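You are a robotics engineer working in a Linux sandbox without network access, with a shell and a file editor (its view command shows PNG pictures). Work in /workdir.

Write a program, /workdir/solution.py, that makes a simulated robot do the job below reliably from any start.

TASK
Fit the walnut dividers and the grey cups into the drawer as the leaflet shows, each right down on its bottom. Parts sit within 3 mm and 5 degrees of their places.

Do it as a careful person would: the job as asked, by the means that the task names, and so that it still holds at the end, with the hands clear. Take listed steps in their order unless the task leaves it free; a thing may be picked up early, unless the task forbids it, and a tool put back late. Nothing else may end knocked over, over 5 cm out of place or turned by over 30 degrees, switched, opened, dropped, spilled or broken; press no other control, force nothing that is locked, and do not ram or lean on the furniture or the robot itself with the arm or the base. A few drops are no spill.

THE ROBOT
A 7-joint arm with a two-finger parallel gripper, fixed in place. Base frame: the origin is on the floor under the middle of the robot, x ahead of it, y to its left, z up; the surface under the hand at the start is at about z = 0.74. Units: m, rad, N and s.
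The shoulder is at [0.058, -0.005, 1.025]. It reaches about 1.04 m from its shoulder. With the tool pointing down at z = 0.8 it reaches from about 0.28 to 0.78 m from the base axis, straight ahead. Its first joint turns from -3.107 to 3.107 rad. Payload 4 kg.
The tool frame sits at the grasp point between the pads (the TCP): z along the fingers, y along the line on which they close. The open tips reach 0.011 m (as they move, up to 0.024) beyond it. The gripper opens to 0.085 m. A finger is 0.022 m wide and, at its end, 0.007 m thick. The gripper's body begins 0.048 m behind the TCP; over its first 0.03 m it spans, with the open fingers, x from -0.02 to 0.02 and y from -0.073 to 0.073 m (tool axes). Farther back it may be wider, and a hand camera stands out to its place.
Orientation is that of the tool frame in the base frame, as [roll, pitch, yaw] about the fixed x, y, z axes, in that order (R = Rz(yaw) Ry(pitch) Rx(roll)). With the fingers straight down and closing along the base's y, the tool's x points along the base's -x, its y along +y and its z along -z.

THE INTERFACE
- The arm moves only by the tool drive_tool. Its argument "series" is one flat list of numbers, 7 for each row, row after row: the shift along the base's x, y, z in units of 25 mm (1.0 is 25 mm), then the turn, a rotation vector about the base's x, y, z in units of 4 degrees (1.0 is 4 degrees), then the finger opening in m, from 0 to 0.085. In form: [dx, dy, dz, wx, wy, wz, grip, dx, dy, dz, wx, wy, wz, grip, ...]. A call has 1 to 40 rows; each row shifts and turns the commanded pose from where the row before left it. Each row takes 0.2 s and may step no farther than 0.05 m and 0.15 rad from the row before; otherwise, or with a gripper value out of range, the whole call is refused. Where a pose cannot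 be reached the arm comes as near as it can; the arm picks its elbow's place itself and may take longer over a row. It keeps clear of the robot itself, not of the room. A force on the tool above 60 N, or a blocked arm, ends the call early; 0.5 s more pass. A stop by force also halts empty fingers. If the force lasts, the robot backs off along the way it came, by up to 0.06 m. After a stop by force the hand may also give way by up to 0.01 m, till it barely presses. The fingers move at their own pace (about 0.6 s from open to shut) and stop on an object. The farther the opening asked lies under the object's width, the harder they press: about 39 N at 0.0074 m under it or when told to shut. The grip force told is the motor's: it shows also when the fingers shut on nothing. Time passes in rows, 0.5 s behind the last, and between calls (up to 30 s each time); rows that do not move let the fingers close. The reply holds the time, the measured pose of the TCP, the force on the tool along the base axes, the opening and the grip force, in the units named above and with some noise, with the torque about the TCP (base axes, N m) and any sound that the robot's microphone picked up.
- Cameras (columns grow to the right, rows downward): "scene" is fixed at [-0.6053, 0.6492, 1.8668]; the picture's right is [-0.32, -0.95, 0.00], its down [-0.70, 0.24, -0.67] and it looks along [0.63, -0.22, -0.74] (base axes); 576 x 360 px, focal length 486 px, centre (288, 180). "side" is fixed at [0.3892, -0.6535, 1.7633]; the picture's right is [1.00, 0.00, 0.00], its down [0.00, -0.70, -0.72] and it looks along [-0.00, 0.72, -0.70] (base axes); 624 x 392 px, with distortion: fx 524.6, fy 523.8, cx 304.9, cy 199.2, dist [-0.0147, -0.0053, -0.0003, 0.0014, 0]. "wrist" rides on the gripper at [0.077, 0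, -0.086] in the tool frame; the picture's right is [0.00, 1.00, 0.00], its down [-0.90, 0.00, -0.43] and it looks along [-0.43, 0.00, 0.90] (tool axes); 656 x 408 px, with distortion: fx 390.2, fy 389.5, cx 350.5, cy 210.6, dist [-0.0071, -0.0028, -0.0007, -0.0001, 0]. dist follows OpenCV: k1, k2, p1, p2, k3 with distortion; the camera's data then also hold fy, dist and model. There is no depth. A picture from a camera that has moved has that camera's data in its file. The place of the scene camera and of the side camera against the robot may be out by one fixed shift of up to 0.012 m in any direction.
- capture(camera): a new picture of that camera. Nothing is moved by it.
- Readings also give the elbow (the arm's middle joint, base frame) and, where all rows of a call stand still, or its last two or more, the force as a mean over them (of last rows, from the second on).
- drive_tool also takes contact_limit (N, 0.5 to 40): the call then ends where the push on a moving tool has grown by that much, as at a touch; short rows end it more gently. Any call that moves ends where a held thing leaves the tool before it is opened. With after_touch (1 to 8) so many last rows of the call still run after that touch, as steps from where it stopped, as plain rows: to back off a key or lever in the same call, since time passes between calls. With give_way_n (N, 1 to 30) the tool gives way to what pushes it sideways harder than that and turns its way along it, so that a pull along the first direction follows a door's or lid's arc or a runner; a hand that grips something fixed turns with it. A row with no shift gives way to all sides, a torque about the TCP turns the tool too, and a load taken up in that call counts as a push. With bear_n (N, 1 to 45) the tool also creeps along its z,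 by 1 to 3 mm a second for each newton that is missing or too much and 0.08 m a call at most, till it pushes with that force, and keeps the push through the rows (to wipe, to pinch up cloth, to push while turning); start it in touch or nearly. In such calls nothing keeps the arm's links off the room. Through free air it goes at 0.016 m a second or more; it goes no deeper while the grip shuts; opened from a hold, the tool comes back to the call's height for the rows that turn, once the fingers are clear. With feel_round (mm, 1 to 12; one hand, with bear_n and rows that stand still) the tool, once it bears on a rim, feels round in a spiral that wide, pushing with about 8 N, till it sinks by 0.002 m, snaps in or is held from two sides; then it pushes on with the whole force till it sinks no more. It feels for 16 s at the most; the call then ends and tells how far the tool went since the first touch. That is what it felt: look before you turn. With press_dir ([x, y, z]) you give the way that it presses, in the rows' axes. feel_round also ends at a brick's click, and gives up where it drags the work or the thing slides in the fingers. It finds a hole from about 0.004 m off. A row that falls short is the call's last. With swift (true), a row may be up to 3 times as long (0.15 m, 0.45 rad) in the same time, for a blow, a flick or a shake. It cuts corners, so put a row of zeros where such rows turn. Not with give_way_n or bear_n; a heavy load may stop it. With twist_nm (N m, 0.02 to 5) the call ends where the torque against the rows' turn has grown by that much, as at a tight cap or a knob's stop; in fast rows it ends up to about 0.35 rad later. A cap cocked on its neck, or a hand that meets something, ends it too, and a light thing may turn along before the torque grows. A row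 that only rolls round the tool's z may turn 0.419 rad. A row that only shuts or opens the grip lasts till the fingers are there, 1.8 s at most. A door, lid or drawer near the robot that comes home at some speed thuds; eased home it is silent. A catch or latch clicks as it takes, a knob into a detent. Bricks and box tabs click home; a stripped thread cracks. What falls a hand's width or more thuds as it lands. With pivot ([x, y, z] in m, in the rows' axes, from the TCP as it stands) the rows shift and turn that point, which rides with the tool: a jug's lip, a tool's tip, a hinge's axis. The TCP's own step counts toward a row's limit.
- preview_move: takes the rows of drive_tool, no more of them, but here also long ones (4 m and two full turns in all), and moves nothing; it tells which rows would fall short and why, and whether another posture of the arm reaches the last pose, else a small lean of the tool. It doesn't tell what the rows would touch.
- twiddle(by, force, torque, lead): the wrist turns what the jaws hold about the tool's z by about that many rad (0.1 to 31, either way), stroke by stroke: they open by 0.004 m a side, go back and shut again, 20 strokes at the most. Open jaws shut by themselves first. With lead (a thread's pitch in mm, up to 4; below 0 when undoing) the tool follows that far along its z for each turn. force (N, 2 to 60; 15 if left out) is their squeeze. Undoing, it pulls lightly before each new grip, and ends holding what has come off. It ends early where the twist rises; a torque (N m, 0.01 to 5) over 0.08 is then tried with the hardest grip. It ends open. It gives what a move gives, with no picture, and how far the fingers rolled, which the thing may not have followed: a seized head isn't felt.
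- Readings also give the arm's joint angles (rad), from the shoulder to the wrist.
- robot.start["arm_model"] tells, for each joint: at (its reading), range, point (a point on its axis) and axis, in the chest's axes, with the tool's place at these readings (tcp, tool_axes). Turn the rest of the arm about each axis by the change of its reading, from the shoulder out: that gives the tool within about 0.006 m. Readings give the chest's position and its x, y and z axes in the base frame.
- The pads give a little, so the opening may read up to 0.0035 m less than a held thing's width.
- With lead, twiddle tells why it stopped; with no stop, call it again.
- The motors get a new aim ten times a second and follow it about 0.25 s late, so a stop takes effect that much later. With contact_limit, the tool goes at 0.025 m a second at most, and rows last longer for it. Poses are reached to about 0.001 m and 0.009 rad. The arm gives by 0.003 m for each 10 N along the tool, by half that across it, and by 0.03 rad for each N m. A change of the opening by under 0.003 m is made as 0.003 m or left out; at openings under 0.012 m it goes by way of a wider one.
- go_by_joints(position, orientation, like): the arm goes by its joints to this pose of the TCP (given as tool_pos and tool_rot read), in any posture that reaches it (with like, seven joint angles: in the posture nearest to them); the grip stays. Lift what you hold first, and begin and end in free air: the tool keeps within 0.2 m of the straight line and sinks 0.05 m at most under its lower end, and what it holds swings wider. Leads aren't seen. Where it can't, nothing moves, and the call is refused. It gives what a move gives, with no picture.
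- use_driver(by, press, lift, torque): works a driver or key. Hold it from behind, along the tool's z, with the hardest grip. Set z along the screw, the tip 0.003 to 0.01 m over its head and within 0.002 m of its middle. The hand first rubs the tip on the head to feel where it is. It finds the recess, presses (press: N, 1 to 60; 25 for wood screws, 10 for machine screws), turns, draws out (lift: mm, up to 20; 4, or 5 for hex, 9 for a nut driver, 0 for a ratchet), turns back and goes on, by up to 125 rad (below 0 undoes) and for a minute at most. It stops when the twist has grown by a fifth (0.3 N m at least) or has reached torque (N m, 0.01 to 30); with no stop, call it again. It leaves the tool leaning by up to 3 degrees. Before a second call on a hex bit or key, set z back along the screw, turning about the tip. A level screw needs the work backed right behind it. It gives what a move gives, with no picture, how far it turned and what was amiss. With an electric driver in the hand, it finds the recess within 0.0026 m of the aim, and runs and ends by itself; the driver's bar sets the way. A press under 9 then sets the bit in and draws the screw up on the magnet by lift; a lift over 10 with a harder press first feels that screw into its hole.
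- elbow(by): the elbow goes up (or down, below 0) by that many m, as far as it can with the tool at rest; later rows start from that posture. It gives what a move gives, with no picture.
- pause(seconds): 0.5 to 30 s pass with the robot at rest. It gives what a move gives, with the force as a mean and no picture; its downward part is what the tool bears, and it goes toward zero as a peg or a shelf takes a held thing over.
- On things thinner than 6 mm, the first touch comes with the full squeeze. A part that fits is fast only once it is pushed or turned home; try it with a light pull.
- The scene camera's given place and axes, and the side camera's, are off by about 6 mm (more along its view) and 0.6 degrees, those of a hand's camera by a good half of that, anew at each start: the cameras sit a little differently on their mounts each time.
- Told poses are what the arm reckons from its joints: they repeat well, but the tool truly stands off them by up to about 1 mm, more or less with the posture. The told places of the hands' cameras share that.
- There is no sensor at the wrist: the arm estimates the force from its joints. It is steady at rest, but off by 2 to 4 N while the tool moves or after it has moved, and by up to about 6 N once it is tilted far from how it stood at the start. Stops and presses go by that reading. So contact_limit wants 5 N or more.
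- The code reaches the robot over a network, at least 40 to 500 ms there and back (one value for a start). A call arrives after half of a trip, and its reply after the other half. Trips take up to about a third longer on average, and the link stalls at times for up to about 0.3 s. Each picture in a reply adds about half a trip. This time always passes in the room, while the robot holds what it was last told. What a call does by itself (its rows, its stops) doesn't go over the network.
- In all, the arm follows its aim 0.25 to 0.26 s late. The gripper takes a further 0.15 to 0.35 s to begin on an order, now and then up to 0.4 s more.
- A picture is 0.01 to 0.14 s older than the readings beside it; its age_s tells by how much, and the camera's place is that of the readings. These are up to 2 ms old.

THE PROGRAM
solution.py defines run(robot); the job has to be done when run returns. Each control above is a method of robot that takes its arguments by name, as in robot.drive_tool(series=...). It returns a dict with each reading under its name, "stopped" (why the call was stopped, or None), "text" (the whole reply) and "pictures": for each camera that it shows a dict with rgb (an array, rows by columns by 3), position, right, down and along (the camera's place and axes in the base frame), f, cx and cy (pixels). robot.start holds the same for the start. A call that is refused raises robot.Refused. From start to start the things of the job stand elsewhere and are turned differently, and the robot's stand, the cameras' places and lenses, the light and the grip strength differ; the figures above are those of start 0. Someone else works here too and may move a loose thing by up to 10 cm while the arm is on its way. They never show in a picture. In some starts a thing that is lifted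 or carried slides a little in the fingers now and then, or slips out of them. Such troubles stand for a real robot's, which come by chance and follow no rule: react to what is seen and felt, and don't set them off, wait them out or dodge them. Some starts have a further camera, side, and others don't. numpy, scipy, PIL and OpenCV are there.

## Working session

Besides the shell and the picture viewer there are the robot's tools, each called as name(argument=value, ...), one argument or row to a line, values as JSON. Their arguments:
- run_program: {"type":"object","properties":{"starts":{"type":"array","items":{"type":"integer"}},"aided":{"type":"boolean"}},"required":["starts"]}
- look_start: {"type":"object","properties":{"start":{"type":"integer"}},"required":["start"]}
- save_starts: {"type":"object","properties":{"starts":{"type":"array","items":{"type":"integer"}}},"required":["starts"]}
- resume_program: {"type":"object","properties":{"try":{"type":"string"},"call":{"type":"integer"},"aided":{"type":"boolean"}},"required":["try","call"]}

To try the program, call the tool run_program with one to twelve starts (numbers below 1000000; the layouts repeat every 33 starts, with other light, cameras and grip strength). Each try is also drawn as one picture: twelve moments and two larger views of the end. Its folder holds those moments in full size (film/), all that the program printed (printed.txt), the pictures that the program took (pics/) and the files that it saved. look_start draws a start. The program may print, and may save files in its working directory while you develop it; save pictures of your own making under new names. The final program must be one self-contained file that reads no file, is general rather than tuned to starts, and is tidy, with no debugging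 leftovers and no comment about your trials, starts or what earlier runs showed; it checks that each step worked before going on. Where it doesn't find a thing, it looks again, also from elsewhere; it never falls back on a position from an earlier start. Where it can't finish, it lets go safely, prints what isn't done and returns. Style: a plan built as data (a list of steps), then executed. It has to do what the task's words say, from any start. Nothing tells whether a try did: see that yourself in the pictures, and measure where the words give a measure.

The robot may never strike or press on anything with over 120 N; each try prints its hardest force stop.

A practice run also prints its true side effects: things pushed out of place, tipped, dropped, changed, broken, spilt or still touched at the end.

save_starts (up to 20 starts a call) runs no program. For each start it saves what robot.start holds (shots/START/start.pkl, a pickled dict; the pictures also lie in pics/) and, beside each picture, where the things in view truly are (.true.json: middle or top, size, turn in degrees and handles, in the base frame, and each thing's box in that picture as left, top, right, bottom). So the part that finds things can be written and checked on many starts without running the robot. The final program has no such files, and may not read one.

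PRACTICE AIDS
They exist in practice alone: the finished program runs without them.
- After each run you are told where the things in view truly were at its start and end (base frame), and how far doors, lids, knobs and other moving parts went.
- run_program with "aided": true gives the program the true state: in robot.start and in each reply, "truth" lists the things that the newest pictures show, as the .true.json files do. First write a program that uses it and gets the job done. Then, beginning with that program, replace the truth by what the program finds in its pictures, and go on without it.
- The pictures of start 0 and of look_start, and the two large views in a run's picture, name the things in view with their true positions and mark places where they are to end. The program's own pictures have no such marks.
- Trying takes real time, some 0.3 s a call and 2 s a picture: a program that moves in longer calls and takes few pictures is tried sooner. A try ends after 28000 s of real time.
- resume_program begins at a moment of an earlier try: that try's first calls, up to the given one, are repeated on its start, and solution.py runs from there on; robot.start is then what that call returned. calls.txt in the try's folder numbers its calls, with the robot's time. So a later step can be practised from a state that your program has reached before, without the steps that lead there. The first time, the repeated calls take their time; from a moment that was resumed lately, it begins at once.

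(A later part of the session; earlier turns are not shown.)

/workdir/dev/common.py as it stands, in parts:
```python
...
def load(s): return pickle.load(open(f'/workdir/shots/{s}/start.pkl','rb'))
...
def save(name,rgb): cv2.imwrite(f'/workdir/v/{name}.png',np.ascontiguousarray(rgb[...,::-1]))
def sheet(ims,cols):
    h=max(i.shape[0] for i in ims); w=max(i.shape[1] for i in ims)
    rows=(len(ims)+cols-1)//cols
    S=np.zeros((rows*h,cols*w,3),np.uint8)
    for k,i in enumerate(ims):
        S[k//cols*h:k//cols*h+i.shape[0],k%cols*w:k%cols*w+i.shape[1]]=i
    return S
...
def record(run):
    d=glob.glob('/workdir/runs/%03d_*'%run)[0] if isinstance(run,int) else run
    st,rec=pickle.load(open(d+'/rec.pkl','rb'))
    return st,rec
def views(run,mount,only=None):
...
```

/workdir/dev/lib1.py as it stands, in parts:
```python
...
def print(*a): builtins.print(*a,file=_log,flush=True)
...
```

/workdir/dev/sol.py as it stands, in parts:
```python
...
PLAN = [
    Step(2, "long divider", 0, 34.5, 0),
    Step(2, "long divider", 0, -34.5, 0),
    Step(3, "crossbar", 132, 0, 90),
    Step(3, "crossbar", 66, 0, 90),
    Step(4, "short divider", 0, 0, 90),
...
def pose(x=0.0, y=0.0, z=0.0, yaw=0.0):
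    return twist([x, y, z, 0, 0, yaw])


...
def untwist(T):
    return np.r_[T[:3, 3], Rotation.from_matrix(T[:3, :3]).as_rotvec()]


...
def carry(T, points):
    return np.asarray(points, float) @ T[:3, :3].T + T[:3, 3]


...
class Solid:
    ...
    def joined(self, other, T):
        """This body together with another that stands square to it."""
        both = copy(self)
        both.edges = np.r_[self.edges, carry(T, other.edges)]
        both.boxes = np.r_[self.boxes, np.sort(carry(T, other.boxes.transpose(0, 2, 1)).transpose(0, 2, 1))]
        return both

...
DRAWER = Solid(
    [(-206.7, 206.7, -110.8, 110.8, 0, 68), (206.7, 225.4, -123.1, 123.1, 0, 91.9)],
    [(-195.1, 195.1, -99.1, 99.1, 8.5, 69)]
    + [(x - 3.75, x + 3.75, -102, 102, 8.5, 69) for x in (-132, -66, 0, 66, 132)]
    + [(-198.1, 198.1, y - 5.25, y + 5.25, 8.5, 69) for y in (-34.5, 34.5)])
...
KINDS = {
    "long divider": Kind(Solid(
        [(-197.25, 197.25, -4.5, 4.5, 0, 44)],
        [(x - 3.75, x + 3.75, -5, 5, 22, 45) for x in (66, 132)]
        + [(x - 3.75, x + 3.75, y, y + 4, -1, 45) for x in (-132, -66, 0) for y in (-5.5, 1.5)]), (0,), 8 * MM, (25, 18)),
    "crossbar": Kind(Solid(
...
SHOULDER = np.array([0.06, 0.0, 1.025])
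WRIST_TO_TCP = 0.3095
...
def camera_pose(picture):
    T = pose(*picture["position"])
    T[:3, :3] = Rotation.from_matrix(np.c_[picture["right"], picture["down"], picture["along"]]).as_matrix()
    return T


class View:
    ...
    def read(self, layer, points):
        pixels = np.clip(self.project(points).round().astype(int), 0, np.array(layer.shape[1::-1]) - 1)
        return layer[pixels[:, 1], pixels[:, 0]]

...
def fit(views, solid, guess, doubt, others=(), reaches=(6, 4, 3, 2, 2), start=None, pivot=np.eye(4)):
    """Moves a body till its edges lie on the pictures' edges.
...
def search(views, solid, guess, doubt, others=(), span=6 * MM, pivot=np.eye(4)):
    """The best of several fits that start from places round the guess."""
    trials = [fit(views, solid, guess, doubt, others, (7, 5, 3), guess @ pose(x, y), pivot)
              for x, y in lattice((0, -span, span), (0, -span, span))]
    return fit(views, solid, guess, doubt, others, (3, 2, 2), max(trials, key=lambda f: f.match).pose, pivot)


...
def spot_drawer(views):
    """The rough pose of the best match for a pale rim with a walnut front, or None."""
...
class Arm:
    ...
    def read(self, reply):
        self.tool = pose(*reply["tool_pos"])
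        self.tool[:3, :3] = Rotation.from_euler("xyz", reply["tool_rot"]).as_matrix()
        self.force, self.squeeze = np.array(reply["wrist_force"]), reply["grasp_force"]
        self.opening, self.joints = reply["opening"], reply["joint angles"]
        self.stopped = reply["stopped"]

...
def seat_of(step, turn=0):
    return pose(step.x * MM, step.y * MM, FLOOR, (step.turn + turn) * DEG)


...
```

View /workdir/v/show.png

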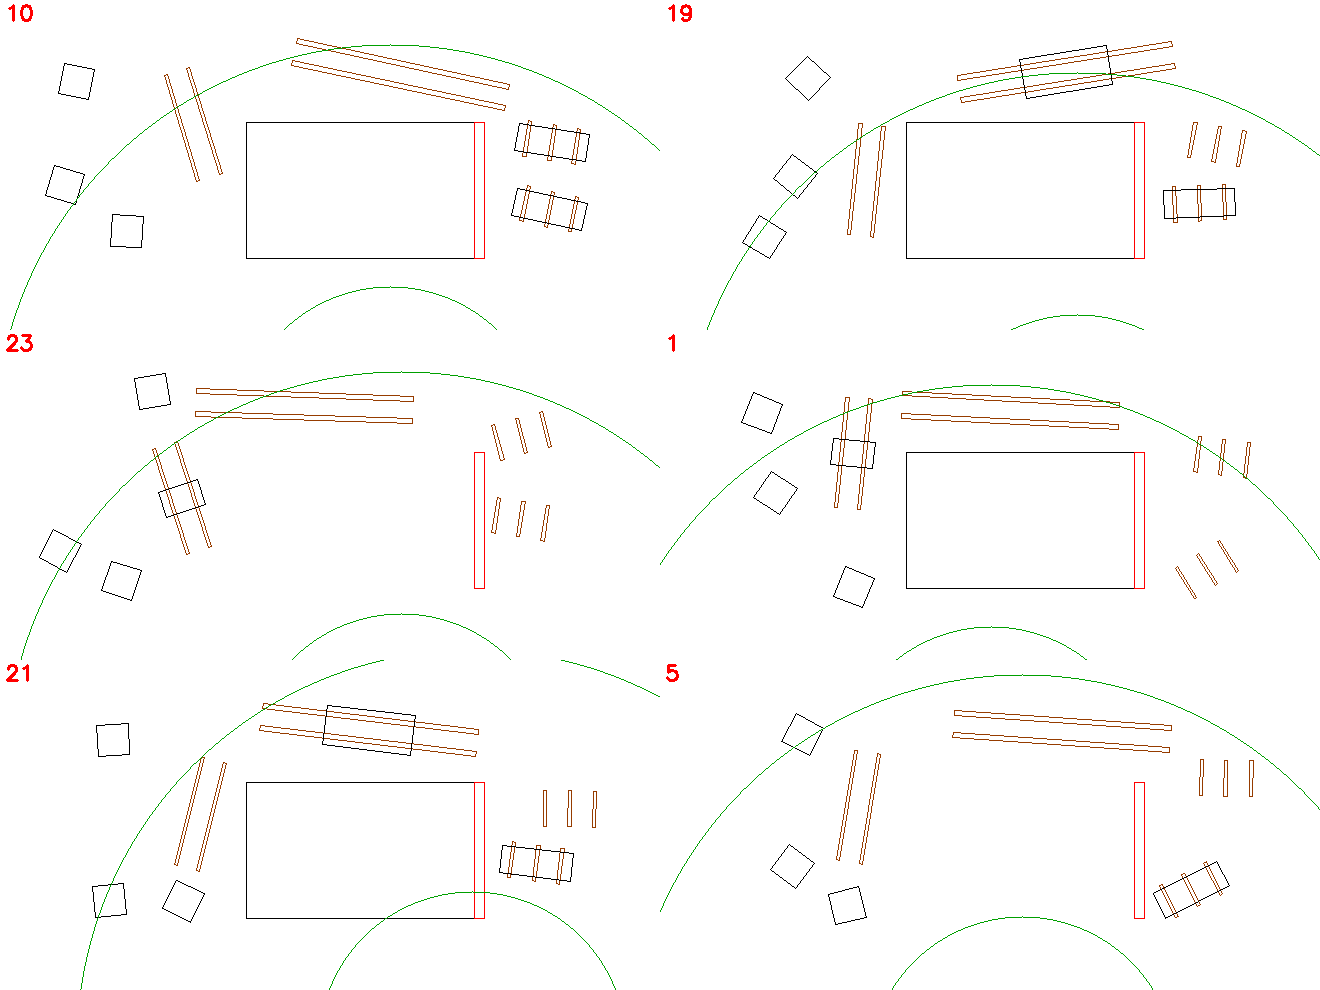

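```bash
cd /workdir/dev; cat > t22.py <<'E'
from common import *
import sys
for d in sorted(glob.glob('/workdir/runs/02[46]*')):
    st,rec=record(d); k=0
    for i,(n,kw,rep) in enumerate(rec):
        for key in rep:
            if 'out of reach' in key and n!='elbow':
                k+=1
                if k<5: print(d[-11:],i+1,n,len(kw.get('series',[]))//7,rep[key][:200],rep['tool_pos'],np.round(rep['joint angles'],2), rep['stopped'])
st,rec=record('/workdir/runs/026_start23')
print(st['tool_pos'],st['tool_rot'],st['joint angles'],st['elbow'])
print(rec[1][2]['text'])
import collections
c=collections.Counter()
for d in sorted(glob.glob('/workdir/runs/02[46]*')):
    st,rec=record(d)
    for n,kw,rep in rec:
        for key in rep: c[key]+=1
print(c)
E
python3 t22.py; python3 - <<'E'
import sys; sys.path.insert(0,'/workdir/dev')
from common import *
for s in range(33):
    st=load(s); print(s,np.round(st['tool_pos'],2),np.round(st['tool_rot'],2),np.round(st['joint angles'],2),np.round(st['elbow'],2))
E
```

```text
026_start10 154 drive_tool 9 row 3 (row 3: joint 1 at its end (1 is at the shoulder); short by 0.027 m and 0.0 rad) [0.6815, -0.1901, 1.0868] [-3.06 -0.95 -1.55  0.88 -1.31  1.76  0.83] None
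026_start10 177 drive_tool 8 row 6 (row 6: joint 3, 6 at its end (1 is at the shoulder); short by 0.004 m and 0.087 rad) [0.4647, 0.3933, 1.0908] [-2.48 -0.85 -3.06  0.43 -0.24  2.05  2.32] None
026_start10 179 drive_tool 8 row 2 (row 2: joint 3, 6 at its end (1 is at the shoulder); short by 0.027 m and 0.0 rad) [0.4649, 0.4058, 1.0903] [-2.47 -0.87 -3.05  0.39 -0.25  2.05  2.3 ] None
026_start10 186 drive_tool 3 row 1 (row 1: joint 6 at its end (1 is at the shoulder); short by 0.01 m and 0.0 rad) [0.6398, 0.2618, 1.0959] [-2.79 -1.   -2.62  0.07 -0.62  2.07  2.64] None
026_start21 143 drive_tool 12 row 8 (row 8: the arm would meet the robot's body; short by 0.019 m and 0.0 rad) [0.3088, 0.4176, 1.0876] [-1.41 -1.21 -0.82  1.35 -1.24  2.04 -0.09] None
026_start21 157 drive_tool 10 row 5 (row 5: joint 1 at its end (1 is at the shoulder); short by 0.036 m and 0.0 rad) [0.4489, -0.2789, 1.0873] [-3.06 -0.64 -1.56  1.47 -0.94  1.62  1.43] None
026_start21 171 drive_tool 9 row 4 (row 4: joint 4 at its end (1 is at the shoulder); short by 0.035 m and 0.017 rad) [0.6153, 0.5651, 1.0704] [-2.27 -1.1  -1.51  0.04 -1.42  1.6  -0.82] None
026_start21 173 drive_tool 6 row 3 (row 3: joint 4 at its end (1 is at the shoulder); short by 0.018 m and 0.035 rad) [0.6299, 0.5101, 1.0785] [-2.35 -1.08 -1.82  0.02 -1.14  1.68 -0.74] None
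026_start23 2 drive_tool 20 row 2 (row 2: the arm would meet the robot's body; short by 0.005 m and 0.035 rad) [0.0179, 0.3795, 1.0972] [ 1.73  0.16  0.08  1.52 -0.03  1.46  1.4 ] None
026_start23 4 drive_tool 26 row 6 (row 6: the arm would meet the robot's body; short by 0.004 m and 0.122 rad) [0.0245, 0.3934, 1.0974] [ 1.88  0.2   0.3   1.48 -0.07  1.48  2.02] None
026_start23 8 drive_tool 15 row 12 (row 12: the arm would meet the robot's body; short by 0.0 m and 0.105 rad) [0.0842, 0.2994, 0.9243] [1.66 0.31 0.04 1.96 0.14 1.11 0.11] None
[0.0063, 0.3765, 1.0969] [3.141, -0.002, -3.142] [1.696, 0.162, -0.014, 1.517, 0.0, 1.463, 1.433] [0.057, 0.068, 1.4399]
t: 2.5
tool_pos: [0.0179, 0.3795, 1.0972]
tool_rot: [3.141, -0.016, 3.044]
wrist_force: [-2.1, -0.2, 1.2]
torque: [0.07, -0.33, -0.08]
opening: 0.0853
grasp_force: 0.1
joint angles: [1.733, 0.161, 0.082, 1.517, -0.028, 1.461, 1.395]
elbow: [0.0539, 0.068, 1.4401]
out of reach, approached as far as the arm can: row 2 (row 2: the arm would meet the robot's body; short by 0.005 m and 0.035 rad)
joints allow a turn about the tool's z of: [2.793, 0.0]
chest position: [-0.0, 0.0001, 1.0249]
chest axes: [[1.0, 0.0, 0.0], [0.0, 1.0, 0.0], [0.0, 0.0, 1.0]]
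Counter({'stopped': 7037, 'text': 7037, 'truth': 7037, 'pictures': 7037, 't': 5169, 'tool_pos': 5169, 'tool_rot': 5169, 'wrist_force': 5169, 'torque': 5169, 'opening': 5169, 'grasp_force': 5169, 'joint angles': 5169, 'elbow': 5169, 'chest position': 5169, 'chest axes': 5169, "joints allow a turn about the tool's z of": 4793, 'taken': 1868, 'mean force': 587, 'stopped in row 15': 97, 'out of reach, approached as far as the arm can': 52, 'stopped in row 5': 42, 'stopped in row 19': 40, 'stopped in row 17': 39, 'stopped in row 16': 33, 'stopped in row 6': 29, 'stopped in row 9': 24, 'stopped in row 13': 22, 'stopped in row 21': 17, 'stopped in row 12': 15, 'stopped in row 7': 15, 'stopped in row 4': 10, 'stopped in row 14': 9, 'stopped in row 3': 9, 'stopped in row 8': 8, 'stopped in row 18': 8, 'stopped in row 20': 8, 'stopped in row 11': 7, 'stopped in row 10': 5, 'stopped in row 1': 1, 'stopped in row 22': 1})
0 [0.41 0.11 1.06] [-3.14  0.    3.14] [-0.48  0.27 -1.    1.64  0.23  1.36  2.58] [ 0.15 -0.06  1.43]
1 [0.18 0.42 1.06] [-3.14  0.   -3.14] [1.29 0.31 0.   1.43 0.   1.4  1.86] [0.1  0.12 1.42]
2 [0.54 0.09 1.01] [3.14 0.   3.14] [-0.36  0.62 -0.96  1.37  0.51  1.4   2.54] [ 0.28 -0.09  1.37]
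3 [0.35 0.26 1.1 ] [ 3.14  0.   -3.14] [ 0.61  0.18 -0.14  1.5   0.03  1.47  2.39] [0.12 0.04 1.44]
4 [ 0.45 -0.1   1.05] [ 3.14  0.   -3.14] [ 0.31  0.26  0.74  1.6  -0.18  1.35 -2.69] [0.17 0.03 1.43]
5 [ 0.03 -0.38  1.09] [-3.14  0.   -3.14] [-1.64  0.15  0.02  1.54 -0.    1.44 -1.48] [ 0.05 -0.06  1.44]
6 [0.02 0.43 1.01] [-3.14 -0.   -3.14] [ 1.66  0.32 -0.01  1.6   0.    1.22  1.47] [0.05 0.13 1.42]
7 [ 0.52 -0.04  1.03] [3.14 0.   3.14] [-0.79  0.87 -1.58  1.42  0.87  1.67  2.47] [ 0.27 -0.24  1.3 ]
8 [ 0.2  -0.32  1.1 ] [-3.14  0.    3.14] [-1.14  0.09  0.03  1.6  -0.    1.45 -1.97] [ 0.07 -0.03  1.44]
9 [ 0.43 -0.16  1.1 ] [-3.14  0.    3.14] [-0.02  0.22  0.51  1.46 -0.11  1.48 -2.62] [ 0.16 -0.01  1.43]
10 [ 0.4  -0.23  1.11] [3.14 0.   3.14] [-0.3   0.23  0.4   1.41 -0.09  1.52 -2.44] [ 0.15 -0.04  1.43]
11 [0.47 0.   1.01] [-3.14  0.    3.14] [-0.83  0.74 -1.53  1.63  0.74  1.49  2.39] [ 0.24 -0.21  1.34]
12 [0.46 0.07 1.02] [ 3.14  0.   -3.14] [-0.53  0.43 -1.03  1.62  0.38  1.31  2.58] [ 0.2  -0.09  1.41]
13 [0.48 0.25 1.05] [ 3.14  0.   -3.14] [ 0.28  0.48 -0.42  1.26  0.19  1.44  2.46] [0.25 0.05 1.4 ]
14 [0.2  0.44 1.02] [ 3.14  0.   -3.14] [ 1.26  0.38 -0.01  1.46  0.    1.3   1.88] [0.11 0.15 1.42]
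15 [ 0.3  -0.4   1.03] [3.14 0.   3.14] [-1.04  0.39 -0.    1.43  0.    1.32 -2.1 ] [ 0.14 -0.14  1.41]
16 [-0.01  0.38  1.1 ] [3.14 0.   3.14] [ 1.72  0.17 -0.03  1.5   0.    1.47  1.39] [0.05 0.07 1.44]
17 [0.42 0.19 1.04] [3.14 0.   3.14] [ 0.    0.31 -0.64  1.57  0.19  1.32  2.48] [ 0.18 -0.01  1.43]
18 [0.33 0.27 1.05] [ 3.14  0.   -3.14] [ 0.71  0.19 -0.1   1.64  0.02  1.31  2.33] [0.12 0.05 1.44]
19 [ 0.54 -0.    1.01] [3.14 0.   3.14] [-0.54  0.61 -0.93  1.39  0.49  1.38  2.75] [ 0.26 -0.13  1.37]
20 [0.46 0.03 1.1 ] [-3.14  0.    3.14] [-0.77  0.63 -1.56  1.44  0.63  1.67  2.43] [ 0.22 -0.18  1.37]
21 [0.45 0.09 1.1 ] [ 3.14  0.   -3.14] [-0.56  0.43 -1.2   1.42  0.4   1.56  2.52] [ 0.2  -0.1   1.41]
22 [0.22 0.4  1.05] [3.14 0.   3.14] [ 1.14  0.3  -0.06  1.47  0.02  1.37  1.94] [0.12 0.11 1.43]
23 [0.01 0.38 1.1 ] [ 3.14 -0.   -3.14] [ 1.7   0.16 -0.01  1.52  0.    1.46  1.43] [0.06 0.07 1.44]
24 [0.22 0.41 1.01] [-3.14  0.    3.14] [ 1.2   0.33 -0.    1.57  0.    1.24  1.94] [0.12 0.13 1.42]
25 [0.28 0.34 1.1 ] [-3.14  0.   -3.14] [ 0.98  0.22 -0.03  1.44  0.01  1.49  2.13] [0.11 0.07 1.44]
26 [ 0.53 -0.1   1.02] [-3.14  0.   -3.14] [ 0.24  0.5   0.74  1.4  -0.34  1.37 -2.64] [0.26 0.04 1.39]
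27 [0.31 0.34 1.02] [3.14 0.   3.14] [ 0.94  0.3  -0.01  1.6   0.    1.24  2.19] [0.14 0.1  1.43]
28 [0.12 0.46 1.05] [-3.14  0.   -3.14] [ 1.48  0.37  0.04  1.38 -0.01  1.39  1.71] [0.08 0.15 1.42]
29 [0.47 0.27 1.02] [3.14 0.   3.14] [ 0.41  0.48 -0.28  1.34  0.13  1.33  2.45] [0.24 0.07 1.4 ]
30 [0.42 0.19 1.11] [-3.14  0.    3.14] [ 0.1   0.26 -0.52  1.4   0.13  1.52  2.52] [0.16 0.   1.43]
31 [ 0.48 -0.09  1.09] [ 3.14  0.   -3.14] [ 0.18  0.3   0.56  1.38 -0.16  1.5  -2.77] [0.19 0.02 1.42]
32 [0.54 0.08 1.02] [3.14 0.   3.14] [-0.37  0.62 -0.96  1.36  0.5   1.42  2.56] [ 0.28 -0.09  1.37]
```

```bash
cd /workdir/dev; python3 - <<'E'
from common import *
st=load(23); ims=[cv2.resize(np.asarray(p['rgb']),None,fx=1.3,fy=1.3) for p in st['pictures'].values()]
st=load(16); ims+=[cv2.resize(np.asarray(p['rgb']),None,fx=1.3,fy=1.3) for k,p in st['pictures'].items() if k!='wrist']
save('show',sheet(ims[:4],2))
st,rec=record('/workdir/runs/026_start23')
for i,(n,kw,rep) in enumerate(rec[:12]):
    if 'tool_pos' in rep: print(i+1,n,len(kw.get('series',[]))//7,rep['tool_pos'],rep['tool_rot'],rep['joint angles'],rep.get("joints allow a turn about the tool's z of"),rep.get('out of reach, approached as far as the arm can'))
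print(st['arm_model'])
E
```

```text
2 drive_tool 20 [0.0179, 0.3795, 1.0972] [3.141, -0.016, 3.044] [1.733, 0.161, 0.082, 1.517, -0.028, 1.461, 1.395] [2.793, 0.0] row 2 (row 2: the arm would meet the robot's body; short by 0.005 m and 0.035 rad)
4 drive_tool 26 [0.0245, 0.3934, 1.0974] [3.14, -0.015, -2.683] [1.885, 0.197, 0.304, 1.477, -0.073, 1.48, 2.019] [0.0, -0.175] row 6 (row 6: the arm would meet the robot's body; short by 0.004 m and 0.122 rad)
6 drive_tool 26 [0.0797, 0.2978, 0.9247] [3.049, 0.257, 0.45] [1.651, 0.311, 0.377, 1.979, -0.262, 1.133, -0.67] [0.0, 0.0] None
8 drive_tool 15 [0.0842, 0.2994, 0.9243] [3.049, 0.26, 1.79] [1.658, 0.314, 0.044, 1.957, 0.136, 1.114, 0.113] [0.0, 0.0] row 12 (row 12: the arm would meet the robot's body; short by 0.0 m and 0.105 rad)
10 drive_tool 15 [-0.0641, 0.4383, 0.9251] [3.045, 0.262, 0.213] [1.703, 0.543, 0.042, 1.571, -0.291, 1.175, -1.307] [0.0, -5.585] None
12 drive_tool 15 [-0.0652, 0.4441, 0.9249] [3.051, 0.255, -1.272] [1.58, 0.358, -0.241, 1.904, -0.044, 0.642, -3.025] [0.0, -6.283] None
{'at': [1.69576, 0.16197, -0.01379, 1.51669, 0.0007, 1.46224, 1.43257], 'range': [[-3.05433, 3.05433], [-2.19911, 2.19911], [-3.05433, 3.05433], [0.03491, 2.53073], [-3.05433, 3.05433], [-2.04204, 2.04204], [-3.05433, 3.05433]], 'point': [[0.06, 0.0, -0.1284], [0.0653, 0.0007, 0.0], [0.0674, 0.0351, 0.2076], [0.0569, 0.0679, 0.4153], [0.0219, 0.2722, 0.3929], [0.0072, 0.3765, 0.3815], [0.0067, 0.3765, 0.214]], 'axis': [[0.0, 0.0, 1.0], [-0.9922, -0.1246, 0.0], [0.0201, -0.1599, -0.9869], [-0.9904, -0.1381, 0.0022], [0.1375, -0.9846, 0.1076], [-0.9904, -0.1382, 0.0015], [0.0016, -0.0004, 1.0]], 'slides': [False, False, False, False, False, False, False], 'tcp': [0.0065, 0.3766, 0.072], 'tool_axes': [[-1.0, -0.0005, 0.0016], [-0.0005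, 1.0, 0.0004], [-0.0016, 0.0004, -1.0]]}
```

View /workdir/v/show.png

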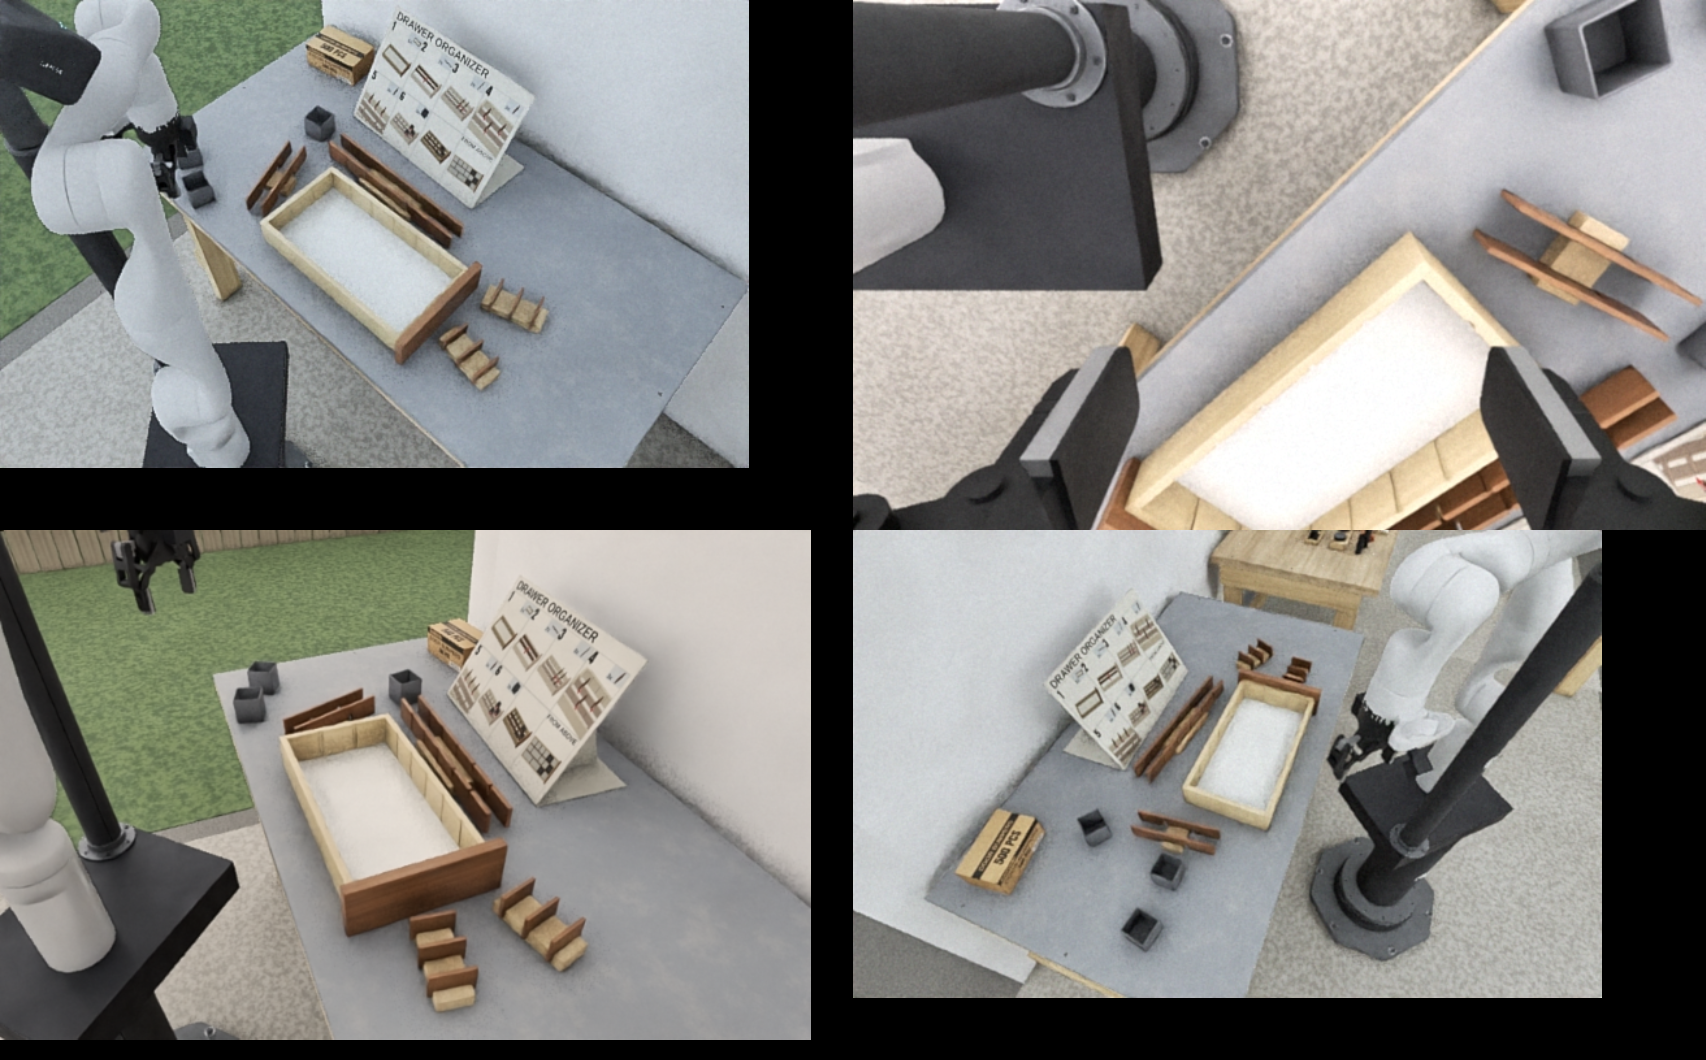

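```bash
cd /workdir/dev; cat > t23.py <<'E'
from common import *
import sol
from sol import *
pts=[]
for d in sorted(glob.glob('/workdir/runs/02[46]*')):
    st,rec=record(d); J=[]
    for i,(n,kw,rep) in enumerate(rec):
        if 'joint angles' in rep:
            T=pose(*rep['tool_pos']); T[:3,:3]=Rotation.from_euler('xyz',rep['tool_rot']).as_matrix()
            w=carry(T,[0,0,-WRIST_TO_TCP])-SHOULDER
            J.append(list(rep['joint angles'])+[norm(w[:2]),w[2],i])
    J=np.array(J); S=J[(J[:,9]>8)&(J[:,9]<33)]; R=J[J[:,9]>=33]
    print(d[-11:],'survey: j2 min %.2f |j3| max %.2f r min %.2f z %.2f'%(S[:,1].min(),abs(S[:,2]).max(),S[:,7].min(),S[S[:,7].argmin(),8]), '| rest:', 'j1 %.2f %.2f j2 min %.2f |j3| max %.2f |j6| %.2f r min %.2f'%(R[:,0].min(),R[:,0].max(),R[:,1].min(),abs(R[:,2]).max(),abs(R[:,5]).max(),R[:,7].min()) if len(R) else '')
E
python3 t23.py
```

```text
/024_start1 survey: j2 min 0.11 |j3| max 0.66 r min 0.35 z 0.36 | rest: j1 -0.26 1.30 j2 min 0.45 |j3| max 0.48 |j6| 1.55 r min 0.40
024_start10 survey: j2 min 0.04 |j3| max 0.39 r min 0.32 z 0.36 | rest: j1 -0.65 0.84 j2 min 0.35 |j3| max 0.48 |j6| 1.48 r min 0.39
024_start11 survey: j2 min -0.18 |j3| max 0.41 r min 0.23 z 0.36 | rest: j1 -0.61 1.06 j2 min 0.23 |j3| max 0.39 |j6| 1.59 r min 0.29
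024_start12 survey: j2 min -0.11 |j3| max 0.53 r min 0.26 z 0.36 | rest: j1 -0.79 0.96 j2 min -0.20 |j3| max 0.71 |j6| 1.60 r min 0.23
024_start13 survey: j2 min -0.15 |j3| max 0.78 r min 0.25 z 0.35 | rest: j1 -0.14 1.44 j2 min 0.48 |j3| max 0.93 |j6| 1.58 r min 0.40
024_start14 survey: j2 min -0.08 |j3| max 0.79 r min 0.27 z 0.35 | rest: j1 -0.01 1.62 j2 min 0.02 |j3| max 0.88 |j6| 1.64 r min 0.30
/024_start2 survey: j2 min -0.14 |j3| max 0.40 r min 0.25 z 0.36 | rest: j1 -1.02 0.63 j2 min 0.01 |j3| max 0.41 |j6| 1.59 r min 0.30
/024_start3 survey: j2 min -0.00 |j3| max 0.69 r min 0.30 z 0.35 | rest: j1 0.04 1.55 j2 min 0.16 |j3| max 0.72 |j6| 1.59 r min 0.37
/024_start6 survey: j2 min 0.05 |j3| max 0.79 r min 0.32 z 0.35 | rest: j1 -0.13 1.57 j2 min 0.00 |j3| max 0.85 |j6| 1.61 r min 0.29
/024_start7 survey: j2 min -0.13 |j3| max 0.28 r min 0.25 z 0.36 | rest: j1 -1.13 0.61 j2 min 0.01 |j3| max 0.37 |j6| 1.52 r min 0.31
/024_start8 survey: j2 min -0.14 |j3| max 0.33 r min 0.25 z 0.36 | rest: j1 -0.92 0.66 j2 min 0.01 |j3| max 0.37 |j6| 1.62 r min 0.31
/024_start9 survey: j2 min -0.16 |j3| max 0.76 r min 0.24 z 0.35 | rest: j1 -0.94 0.98 j2 min -0.17 |j3| max 0.77 |j6| 1.49 r min 0.24
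/026_start1 survey: j2 min 0.11 |j3| max 0.66 r min 0.35 z 0.36 | rest: j1 -0.21 1.09 j2 min 0.50 |j3| max 1.35 |j6| 2.02 r min 0.44
026_start10 survey: j2 min 0.04 |j3| max 0.38 r min 0.32 z 0.36 | rest: j1 -3.06 0.99 j2 min -1.18 |j3| max 3.06 |j6| 2.07 r min 0.29
026_start11 survey: j2 min -0.18 |j3| max 0.35 r min 0.23 z 0.36 | rest: j1 -0.60 1.09 j2 min 0.02 |j3| max 0.66 |j6| 1.56 r min 0.31
026_start13 survey: j2 min -0.15 |j3| max 0.79 r min 0.25 z 0.35 | rest: j1 -0.07 1.72 j2 min 0.07 |j3| max 0.89 |j6| 1.54 r min 0.32
026_start17 survey: j2 min 0.04 |j3| max 0.57 r min 0.32 z 0.36 | rest: j1 0.07 1.61 j2 min 0.13 |j3| max 0.69 |j6| 1.46 r min 0.35
026_start18 survey: j2 min -0.31 |j3| max 0.58 r min 0.19 z 0.36 | rest: j1 -0.63 1.10 j2 min -0.07 |j3| max 0.44 |j6| 1.60 r min 0.27
026_start19 survey: j2 min 0.09 |j3| max 0.51 r min 0.34 z 0.36 | rest: j1 -0.53 0.90 j2 min 0.20 |j3| max 0.75 |j6| 1.54 r min 0.38
026_start21 survey: j2 min -0.34 |j3| max 0.37 r min 0.17 z 0.35 | rest: j1 -3.06 1.25 j2 min -1.21 |j3| max 1.81 |j6| 2.04 r min 0.15
026_start22 survey: j2 min -0.15 |j3| max 0.80 r min 0.25 z 0.35 | rest: j1 -0.08 1.75 j2 min 0.08 |j3| max 0.89 |j6| 1.57 r min 0.33
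026_start23 survey: j2 min -0.72 |j3| max 1.06 r min 0.09 z 0.38 | rest: 
026_start30 survey: j2 min 0.05 |j3| max 0.58 r min 0.33 z 0.36 | rest: j1 -0.04 1.67 j2 min 0.14 |j3| max 0.65 |j6| 1.56 r min 0.35
026_start32 survey: j2 min 0.21 |j3| max 0.51 r min 0.39 z 0.35 | rest: j1 -0.00 1.51 j2 min 0.22 |j3| max 0.71 |j6| 1.58 r min 0.39
```

```bash
cd /workdir/runs; for d in 021* 022* 023* 024* 026*; do python3 - "$d" <<'E'
import sys,re
d=sys.argv[1]; out=[]; n=0; kind=''
for l in open(d+'/log.txt'):
    if 'PICK' in l or ' pick ' in l: n+=1; kind=re.search(r'(long|cross|short|cup)',l).group(1) if re.search(r'(long|cross|short|cup)',l) else '?'
    m=re.search(r' hand ([\d.]+) \[([^\]]*)\]',l)
    if m:
        v=[float(x) for x in m.group(2).split()]
        if len(v)>2 and v[2]<-2: out.append('%d%s:%.0f'%(n,kind[:2],-v[2]))
    if 'left the tool' in l and '!!' in l: out.append('%d%s:OUT(%s)'%(n,kind[:2],re.search(r'row \d+',l).group(0)))
print(d,n,' '.join(out))
E
done; grep -l "left the tool" */calls.txt */log.txt | sort -u
```

```text
021_start0 0 
021_start19 0 0:OUT(row 8)
021_start2 0 
021_start5 0 
022_start2 0 
023_start2 0 
024_start1 0 0:OUT(row 6)
024_start10 0 0:OUT(row 12)
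024_start11 0 0:OUT(row 8)
024_start12 0 
024_start13 0 0:OUT(row 1)
024_start14 0 
024_start2 0 
024_start3 0 
024_start6 0 
024_start7 0 
024_start8 0 
024_start9 0 
026_start1 10 2lo:3 7cr:4
026_start10 4 3cr:OUT(row 6) 4cr:4
026_start11 13 3cr:3 9sh:6 11cu:20
026_start13 13 10sh:3
026_start17 13 
026_start18 13 
026_start19 13 2lo:2 3cr:4
026_start21 2 
026_start22 13 3cr:4 4cr:3
026_start23 0 
026_start30 14 14cu:3
026_start32 13 1lo:3 2lo:2 4cr:2
012_start4/log.txt
021_start19/log.txt
024_start1/log.txt
024_start10/log.txt
024_start11/log.txt
024_start13/log.txt
026_start10/log.txt
```

```bash
cd /workdir/runs; for d in 012_start4 021_start19 024_start1 024_start10 024_start11 024_start13; do echo "== $d"; grep -B7 -A2 -m1 "left the tool" $d/log.txt | cut -c1-170; done
```

```text
== 012_start4
#131 p26 lower True [-0.77 -0.23 -0.65 -0.    0.11 -0.15] [-0.3  1.6  0.8] [-0.15  0.   -0.07]
#132 p26 open [-0.32 -0.24 -0.45 -0.01 -0.07 -0.09] [-0.4  1.6  0.8]
#136 p27 Step(panel=4, kind='short divider', x=-66, y=-69, turn=90) tilt 0.04 roll 3.17 seen 0.0 0 [-0.  0.  0.  0.  0.  0.] [ 0.52  0.43 -1.56  2.31  0.55  0.9   0.46]
#137 p27   !! drive_tool None ['heard: thud']
#138 p27   !! drive_tool stopped in row 4: the force on the tool changed by as much as was asked; the commanded pose now lies on the row's line, as far along as the tool 
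#138 p27 down False [ 6.2   2.74 46.68 -0.43 -1.09  0.32] [-0.7  4.9  2.7]
#139 p27 shut 22.9 [ 6.2   2.74 46.58 -0.37 -1.2   0.15] [-0.9  5.1  3.1] 15.7
#140 p27   !! drive_tool stopped in row 3: the held thing left the tool; the commanded pose is now the measured one []
#140 p27 up 31.9 [-3.9  5.2  2.5]
#142 p28 hand 0.14 122 [-1.32 -2.16  5.45 -0.03  3.11  0.61] drawer 0.11 1186 [ 0.97  0.57  0.26 -0.03  0.02 -0.3 ]
== 021_start19
#2 p1 drawer 0.86 [  561.21   103.82   738.5     -4.13    -4.21 -1569.71]
#12 p5 calib [(0.86, 995), (0.84, 756), (0.85, 829), (0.89, 586), (0.88, 726)] [ 1.68 -3.24 -1.55 -0.2  -5.43  1.86] [  564.64   104.9    739.85    -1.77    -0.71 -1572.4
#30 p14 survey 13 [('cu', -409, 26), ('cu', -385, 203), ('cu', -462, -85), ('lo', 87, 195), ('lo', 81, 235), ('cr', -259, 15), ('cr', -301, 20), ('sh', 357, 84), ('sh', 3
#30 p14 MARK 0 call 30 t 65.2
#32 p15 Step(panel=2, kind='long divider', x=0, y=34.5, turn=0) tilt 0.5 roll 97.02 seen 0.87 274 [-0.02 -0.28 -0.06  0.05 -0.02 -0.07] [ 0.08  0.95 -0.51  0.64  0.41  1.
#35 p15 shut 8.8 [ 0.18 -0.26  0.31 -0.19 -0.09 -0.04] [ 0.6 -0.7  0.8] 31.9
#36 p15   !! drive_tool stopped in row 8: the held thing left the tool []
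#36 p15 TROUBLE the long divider did not come up: stopped in row 8: the held thing left the tool; the commanded pose is now the measured one
#38 p17 CRASH Trouble('the long divider did not come up: stopped in row 8: the held thing left the tool; the commanded pose is now the measured one') ['  File "solution.p
== 024_start1
#404 p113   FAILED 8.5 swivel 0.0 held up -0.0
#406 p113   !! drive_tool stopped in row 6: the force on the tool changed by as much as was asked []
#406 p113   sink [ 0.  -1.5] False [ 0.34 -0.6   2.7   0.38 -0.05 -0.31] [0.9 1.3 0.8]
#407 p114    hand 0.75 358 [ 0.04  0.01  0.06 -0.04 -0.09  0.  ]
#407 p114    drawer 0.83 [ 0.21 -0.23 -0.12 -0.01 -0.06 -0.1 ] ends [11.18 11.23] TRUE squar d=[-0.6  0.3  4.3] tilt 0 z [ 9. 67.]
#407 p114   FAILED 8.5 swivel 0.0 held up -0.0
#408 p114 TROUBLE the cup does not go in
#410 p114   !! drive_tool stopped in row 6: the held thing left the tool []
#410 p114 CRASH Trouble('the arm was stopped on its way: stopped in row 6: the held thing left the tool; the commanded pose is now the measured one') ['  File "solution.p
#410 p114 real 1113.8 cpu 41.35
== 024_start10
#514 p133   FAILED 8.5 swivel 0.02 held up 0.0
#516 p133   !! drive_tool stopped in row 7: the force on the tool changed by as much as was asked []
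#516 p133   sink [ 0.  -1.5] False [ -0.01 -14.23   6.43 -16.44  -0.06   0.13] [ 1.  -0.6  0.3]
#517 p134    hand 0.62 255 [ 0.27  0.09 -0.04 -0.02  1.7   0.27]
#517 p134    drawer 0.8 [ 0.06 -0.12 -0.03 -0.01  0.01 -0.04] ends [14.53 14.56] TRUE squar d=[1.1 5.5 2.6] tilt 0 z [ 9. 67.]
#517 p134   FAILED 8.5 swivel 0.02 held up 0.0
#518 p134 TROUBLE the cup does not go in
#520 p134   !! drive_tool stopped in row 12: the held thing left the tool []
#520 p134 CRASH Trouble('the arm was stopped on its way: stopped in row 12: the held thing left the tool; the commanded pose is now the measured one') ['  File "solution.
#520 p134 real 1412.41 cpu 48.93
== 024_start11
#287 p82   FAILED 8.5 swivel 0.0 held up -0.0
#289 p82   !! drive_tool stopped in row 6: the force on the tool changed by as much as was asked []
#289 p82   sink [ 0.  -1.5] False [-0.03 -1.57  2.13 -0.46  0.04 -0.  ] [ 1.9 -0.7  1. ]
#290 p83    hand 0.66 379 [-0.    0.02 -0.01  0.01  0.11  0.01]
#290 p83    drawer 0.78 [ 0.03  0.   -0.1  -0.08  0.    0.  ] ends [10.65 10.61] TRUE squar d=[-0.1 -1.   5. ] tilt 0 z [ 9. 67.]
#290 p83   FAILED 8.5 swivel 0.0 held up -0.0
#291 p83 TROUBLE the cup does not go in
#293 p83   !! drive_tool stopped in row 8: the held thing left the tool []
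#293 p83 CRASH Trouble('the arm was stopped on its way: stopped in row 8: the held thing left the tool; the commanded pose is now the measured one') ['  File "solution.py
#293 p83 real 799.49 cpu 32.13
== 024_start13
#176 p51    hand 0.93 34 [ 0.1  -0.    0.16  0.02  0.33 -0.  ]
#176 p51    drawer 0.9 [ 0.04 -0.14 -0.14  0.04  0.1  -0.11] ends [48.04 47.94] TRUE short d=[-0.1 -0.4  0. ] tilt 0 z [48. 92.]
#177 p51   sink [0. 0.] True [ 0.12  0.35  0.44  0.02 -0.12  0.11] [-0.6 -1.6  6.6]
#180 p52   seated 0.97 74 [ 0.    0.28 -1.25 -0.02 -1.52  0.17] TRUE short d=[-0.1 -0.   0.7] tilt 0 z [ 9. 53.]
#180 p52 MARK 8 call 180 t 315.1
#182 p53 Step(panel=5, kind='short divider', x=-66, y=69, turn=90) tilt 0.05 roll 14.96 seen 0.92 96 [ 0.38  0.08 -0.1  -0.01 -0.04  0.83] [ 0.41  0.91 -0.26  1.06  0.22 
#185 p53 shut 6.0 [-0.67  0.16  0.89  0.11  0.23  0.15] [-0.1  0.1  0.5] 25.8
#187 p53   !! drive_tool stopped in row 1: the held thing left the tool []
#187 p53 TROUBLE the arm was stopped on its way: stopped in row 1: the held thing left the tool; the commanded pose is now the measured one
#191 p56 CRASH Trouble('the arm was stopped on its way: stopped in row 1: the held thing left the tool; the commanded pose is now the measured one') ['  File "solution.py
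```

```bash
cd /workdir/dev; cp -r ../src ../src_026; cat > t24.py <<'E'
# offline test of find_drawer on all pictures taken from far above the drawer
from common import *
import sol,time
from sol import *
for d in ['026_start10','026_start21','026_start11','026_start18','026_start23']:
    d='/workdir/runs/'+d; st,rec=record(d)
    T=pose(*st['tool_pos']); T[:3,:3]=Rotation.from_euler('xyz',st['tool_rot']).as_matrix(); mount=inv(T)@camera_pose(st['pictures']['wrist'])
    want=[int(l.split()[1][1:]) for l in open(d+'/log.txt') if l.split()[2:3]==['drawer'] and not '   drawer' in l]
    n=sum(bool(r[2].get('pictures')) for r in rec); done='CRASH' not in open(d+'/log.txt').read()
    if done: want.append(n)
    vs=views(d,mount,want)
    for k in want:
        v=vs[k-1]; tr=[t for t in v.truth if 'grooved' in t['name']]
        filled=DRAWER
        for step in PLAN[:13 if done and k==n else 0]: filled=filled.joined(KINDS[step.kind].solid,seat_of(step))
        t=time.time(); sp=spot_drawer([v]); out=[]
        if sp is not None:
            for g in (sp,sp@pose(yaw=np.pi),sp@pose(.02,yaw=np.pi)):
                f=fit([v],filled,g,(15,10,5,.5,.5,3),reaches=(12,10,8,6,4,3,2)); out.append('%.2f %s'%(f.match,(untwist(f.pose)/U)[[0,1,2,5]].round()))
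        print(d[-8:],k,out,tr and ((np.array(tr[0]['centre'])*1000).round(),tr[0]['yaw']),round(time.time()-t,1))
E
python3 t24.py
```

```text
_start10 2 ['0.94 [508.  62. 743. -90.]', '0.87 [508.  62. 743.  90.]', '0.61 [508.  41. 742.  90.]'] (array([515.,  45., 786.]), -90.0) 1.7
_start10 23 ['0.91 [508.  61. 743. -90.]', '0.85 [508.  62. 743.  90.]', '0.64 [508.  36. 743.  90.]'] (array([515.,  45., 786.]), -90.0) 1.6
_start10 37 ['0.92 [508.  62. 743. -90.]', '0.84 [508.  62. 743.  90.]', '0.63 [508.  37. 743.  90.]'] (array([515.,  45., 786.]), -90.0) 1.6
_start10 47 ['0.91 [508.  62. 743. -90.]', '0.84 [508.  63. 743.  90.]', '0.64 [508.  37. 743.  90.]'] (array([515.,  45., 786.]), -90.0) 1.5
_start10 57 ['0.43 [509. 183. 744. -90.]', '0.46 [509. 186. 743.  90.]', '0.45 [509. 166. 743.  90.]'] (array([515.,  45., 786.]), -90.0) 1.5
_start10 58 ['0.61 [509.  95. 742.  90.]', '0.75 [509.  84. 742. -90.]', '0.64 [509. 119. 742. -90.]'] [] 1.3
_start10 68 ['0.92 [520.  47. 744. -90.]', '0.86 [520.  47. 744.  90.]', '0.53 [521.  29. 738.  90.]'] (array([515.,  45., 786.]), -90.0) 1.5
_start10 78 ['0.85 [510.  62. 743.  90.]', '0.94 [510.  62. 743. -90.]', '0.74 [510.  73. 743. -90.]'] (array([515.,  45., 786.]), -90.0) 1.3
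_start10 88 ['0.89 [520.  48. 743. -90.]', '0.88 [520.  49. 743.  90.]', '0.63 [521.  32. 733.  90.]'] (array([515.,  45., 786.]), -90.0) 1.3
_start10 98 ['0.83 [510.  61. 743.  90.]', '0.91 [510.  61. 743. -90.]', '0.67 [510.  69. 744. -90.]'] (array([515.,  45., 786.]), -90.0) 1.4
_start21 2 ['0.86 [418. 201. 737. -90.]', '0.78 [418. 201. 737.  90.]', '0.59 [418. 190. 737.  90.]'] (array([415., 195., 786.]), -90.0) 1.5
_start21 22 ['0.86 [419. 201. 737. -90.]', '0.80 [419. 201. 737.  90.]', '0.59 [419. 176. 737.  90.]'] (array([415., 195., 786.]), -90.0) 1.5
_start21 32 ['0.86 [418. 201. 737. -90.]', '0.80 [418. 201. 736.  90.]', '0.58 [418. 175. 737.  90.]'] (array([415., 195., 786.]), -90.0) 1.6
_start21 42 ['0.86 [418. 200. 737. -90.]', '0.80 [418. 200. 736.  90.]', '0.58 [418. 175. 737.  90.]'] (array([415., 195., 786.]), -90.0) 1.6
_start21 52 ['0.86 [418. 200. 737. -90.]', '0.80 [418. 200. 736.  90.]', '0.60 [418. 175. 737.  90.]'] (array([415., 195., 786.]), -90.0) 1.6
_start21 62 ['0.43 [427. 206. 739. -86.]', '0.40 [426. 206. 742.  93.]', '0.35 [431. 190. 743.  94.]'] (array([415., 195., 786.]), -90.0) 1.5
_start21 63 ['0.55 [429. 204. 749. -90.]', '0.51 [429. 204. 749.  90.]', '0.53 [429. 193. 750.  90.]'] (array([415., 195., 786.]), -90.0) 1.4
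_start21 73 ['0.83 [418. 200. 736. -90.]', '0.77 [417. 200. 736.  90.]', '0.40 [420. 183. 743.  90.]'] (array([415., 195., 786.]), -90.0) 1.5
_start21 83 ['0.85 [418. 200. 736. -90.]', '0.79 [418. 200. 736.  90.]', '0.56 [418. 180. 736.  90.]'] (array([415., 195., 786.]), -90.0) 1.5
_start11 2 ['0.90 [466. 154. 744. -90.]', '0.83 [466. 154. 744.  90.]', '0.57 [466. 142. 744.  90.]'] (array([465., 145., 786.]), -90.0) 1.5
_start11 64 ['0.90 [465. 154. 744. -90.]', '0.80 [465. 154. 743.  90.]', '0.52 [465. 129. 743.  90.]'] (array([465., 145., 786.]), -90.0) 3.1
_start18 2 ['0.89 [413. 159. 739. -90.]', '0.81 [413. 159. 739.  90.]', '0.61 [413. 147. 739.  90.]'] (array([415., 145., 786.]), -90.0) 1.6
_start18 64 ['0.89 [413. 159. 738. -90.]', '0.77 [413. 159. 738.  90.]', '0.60 [413. 146. 738.  90.]'] (array([415., 146., 786.]), -90.0) 3.1
_start23 2 ['0.59 [313. 398. 742. 135.]', '0.67 [314. 399. 740. -45.]', '0.43 [300. 409. 747. -43.]'] [] 1.4
_start23 3 ['0.61 [315. 398. 742. -44.]', '0.59 [313. 394. 747. 135.]', '0.60 [323. 383. 747. 135.]'] [] 1.4
```

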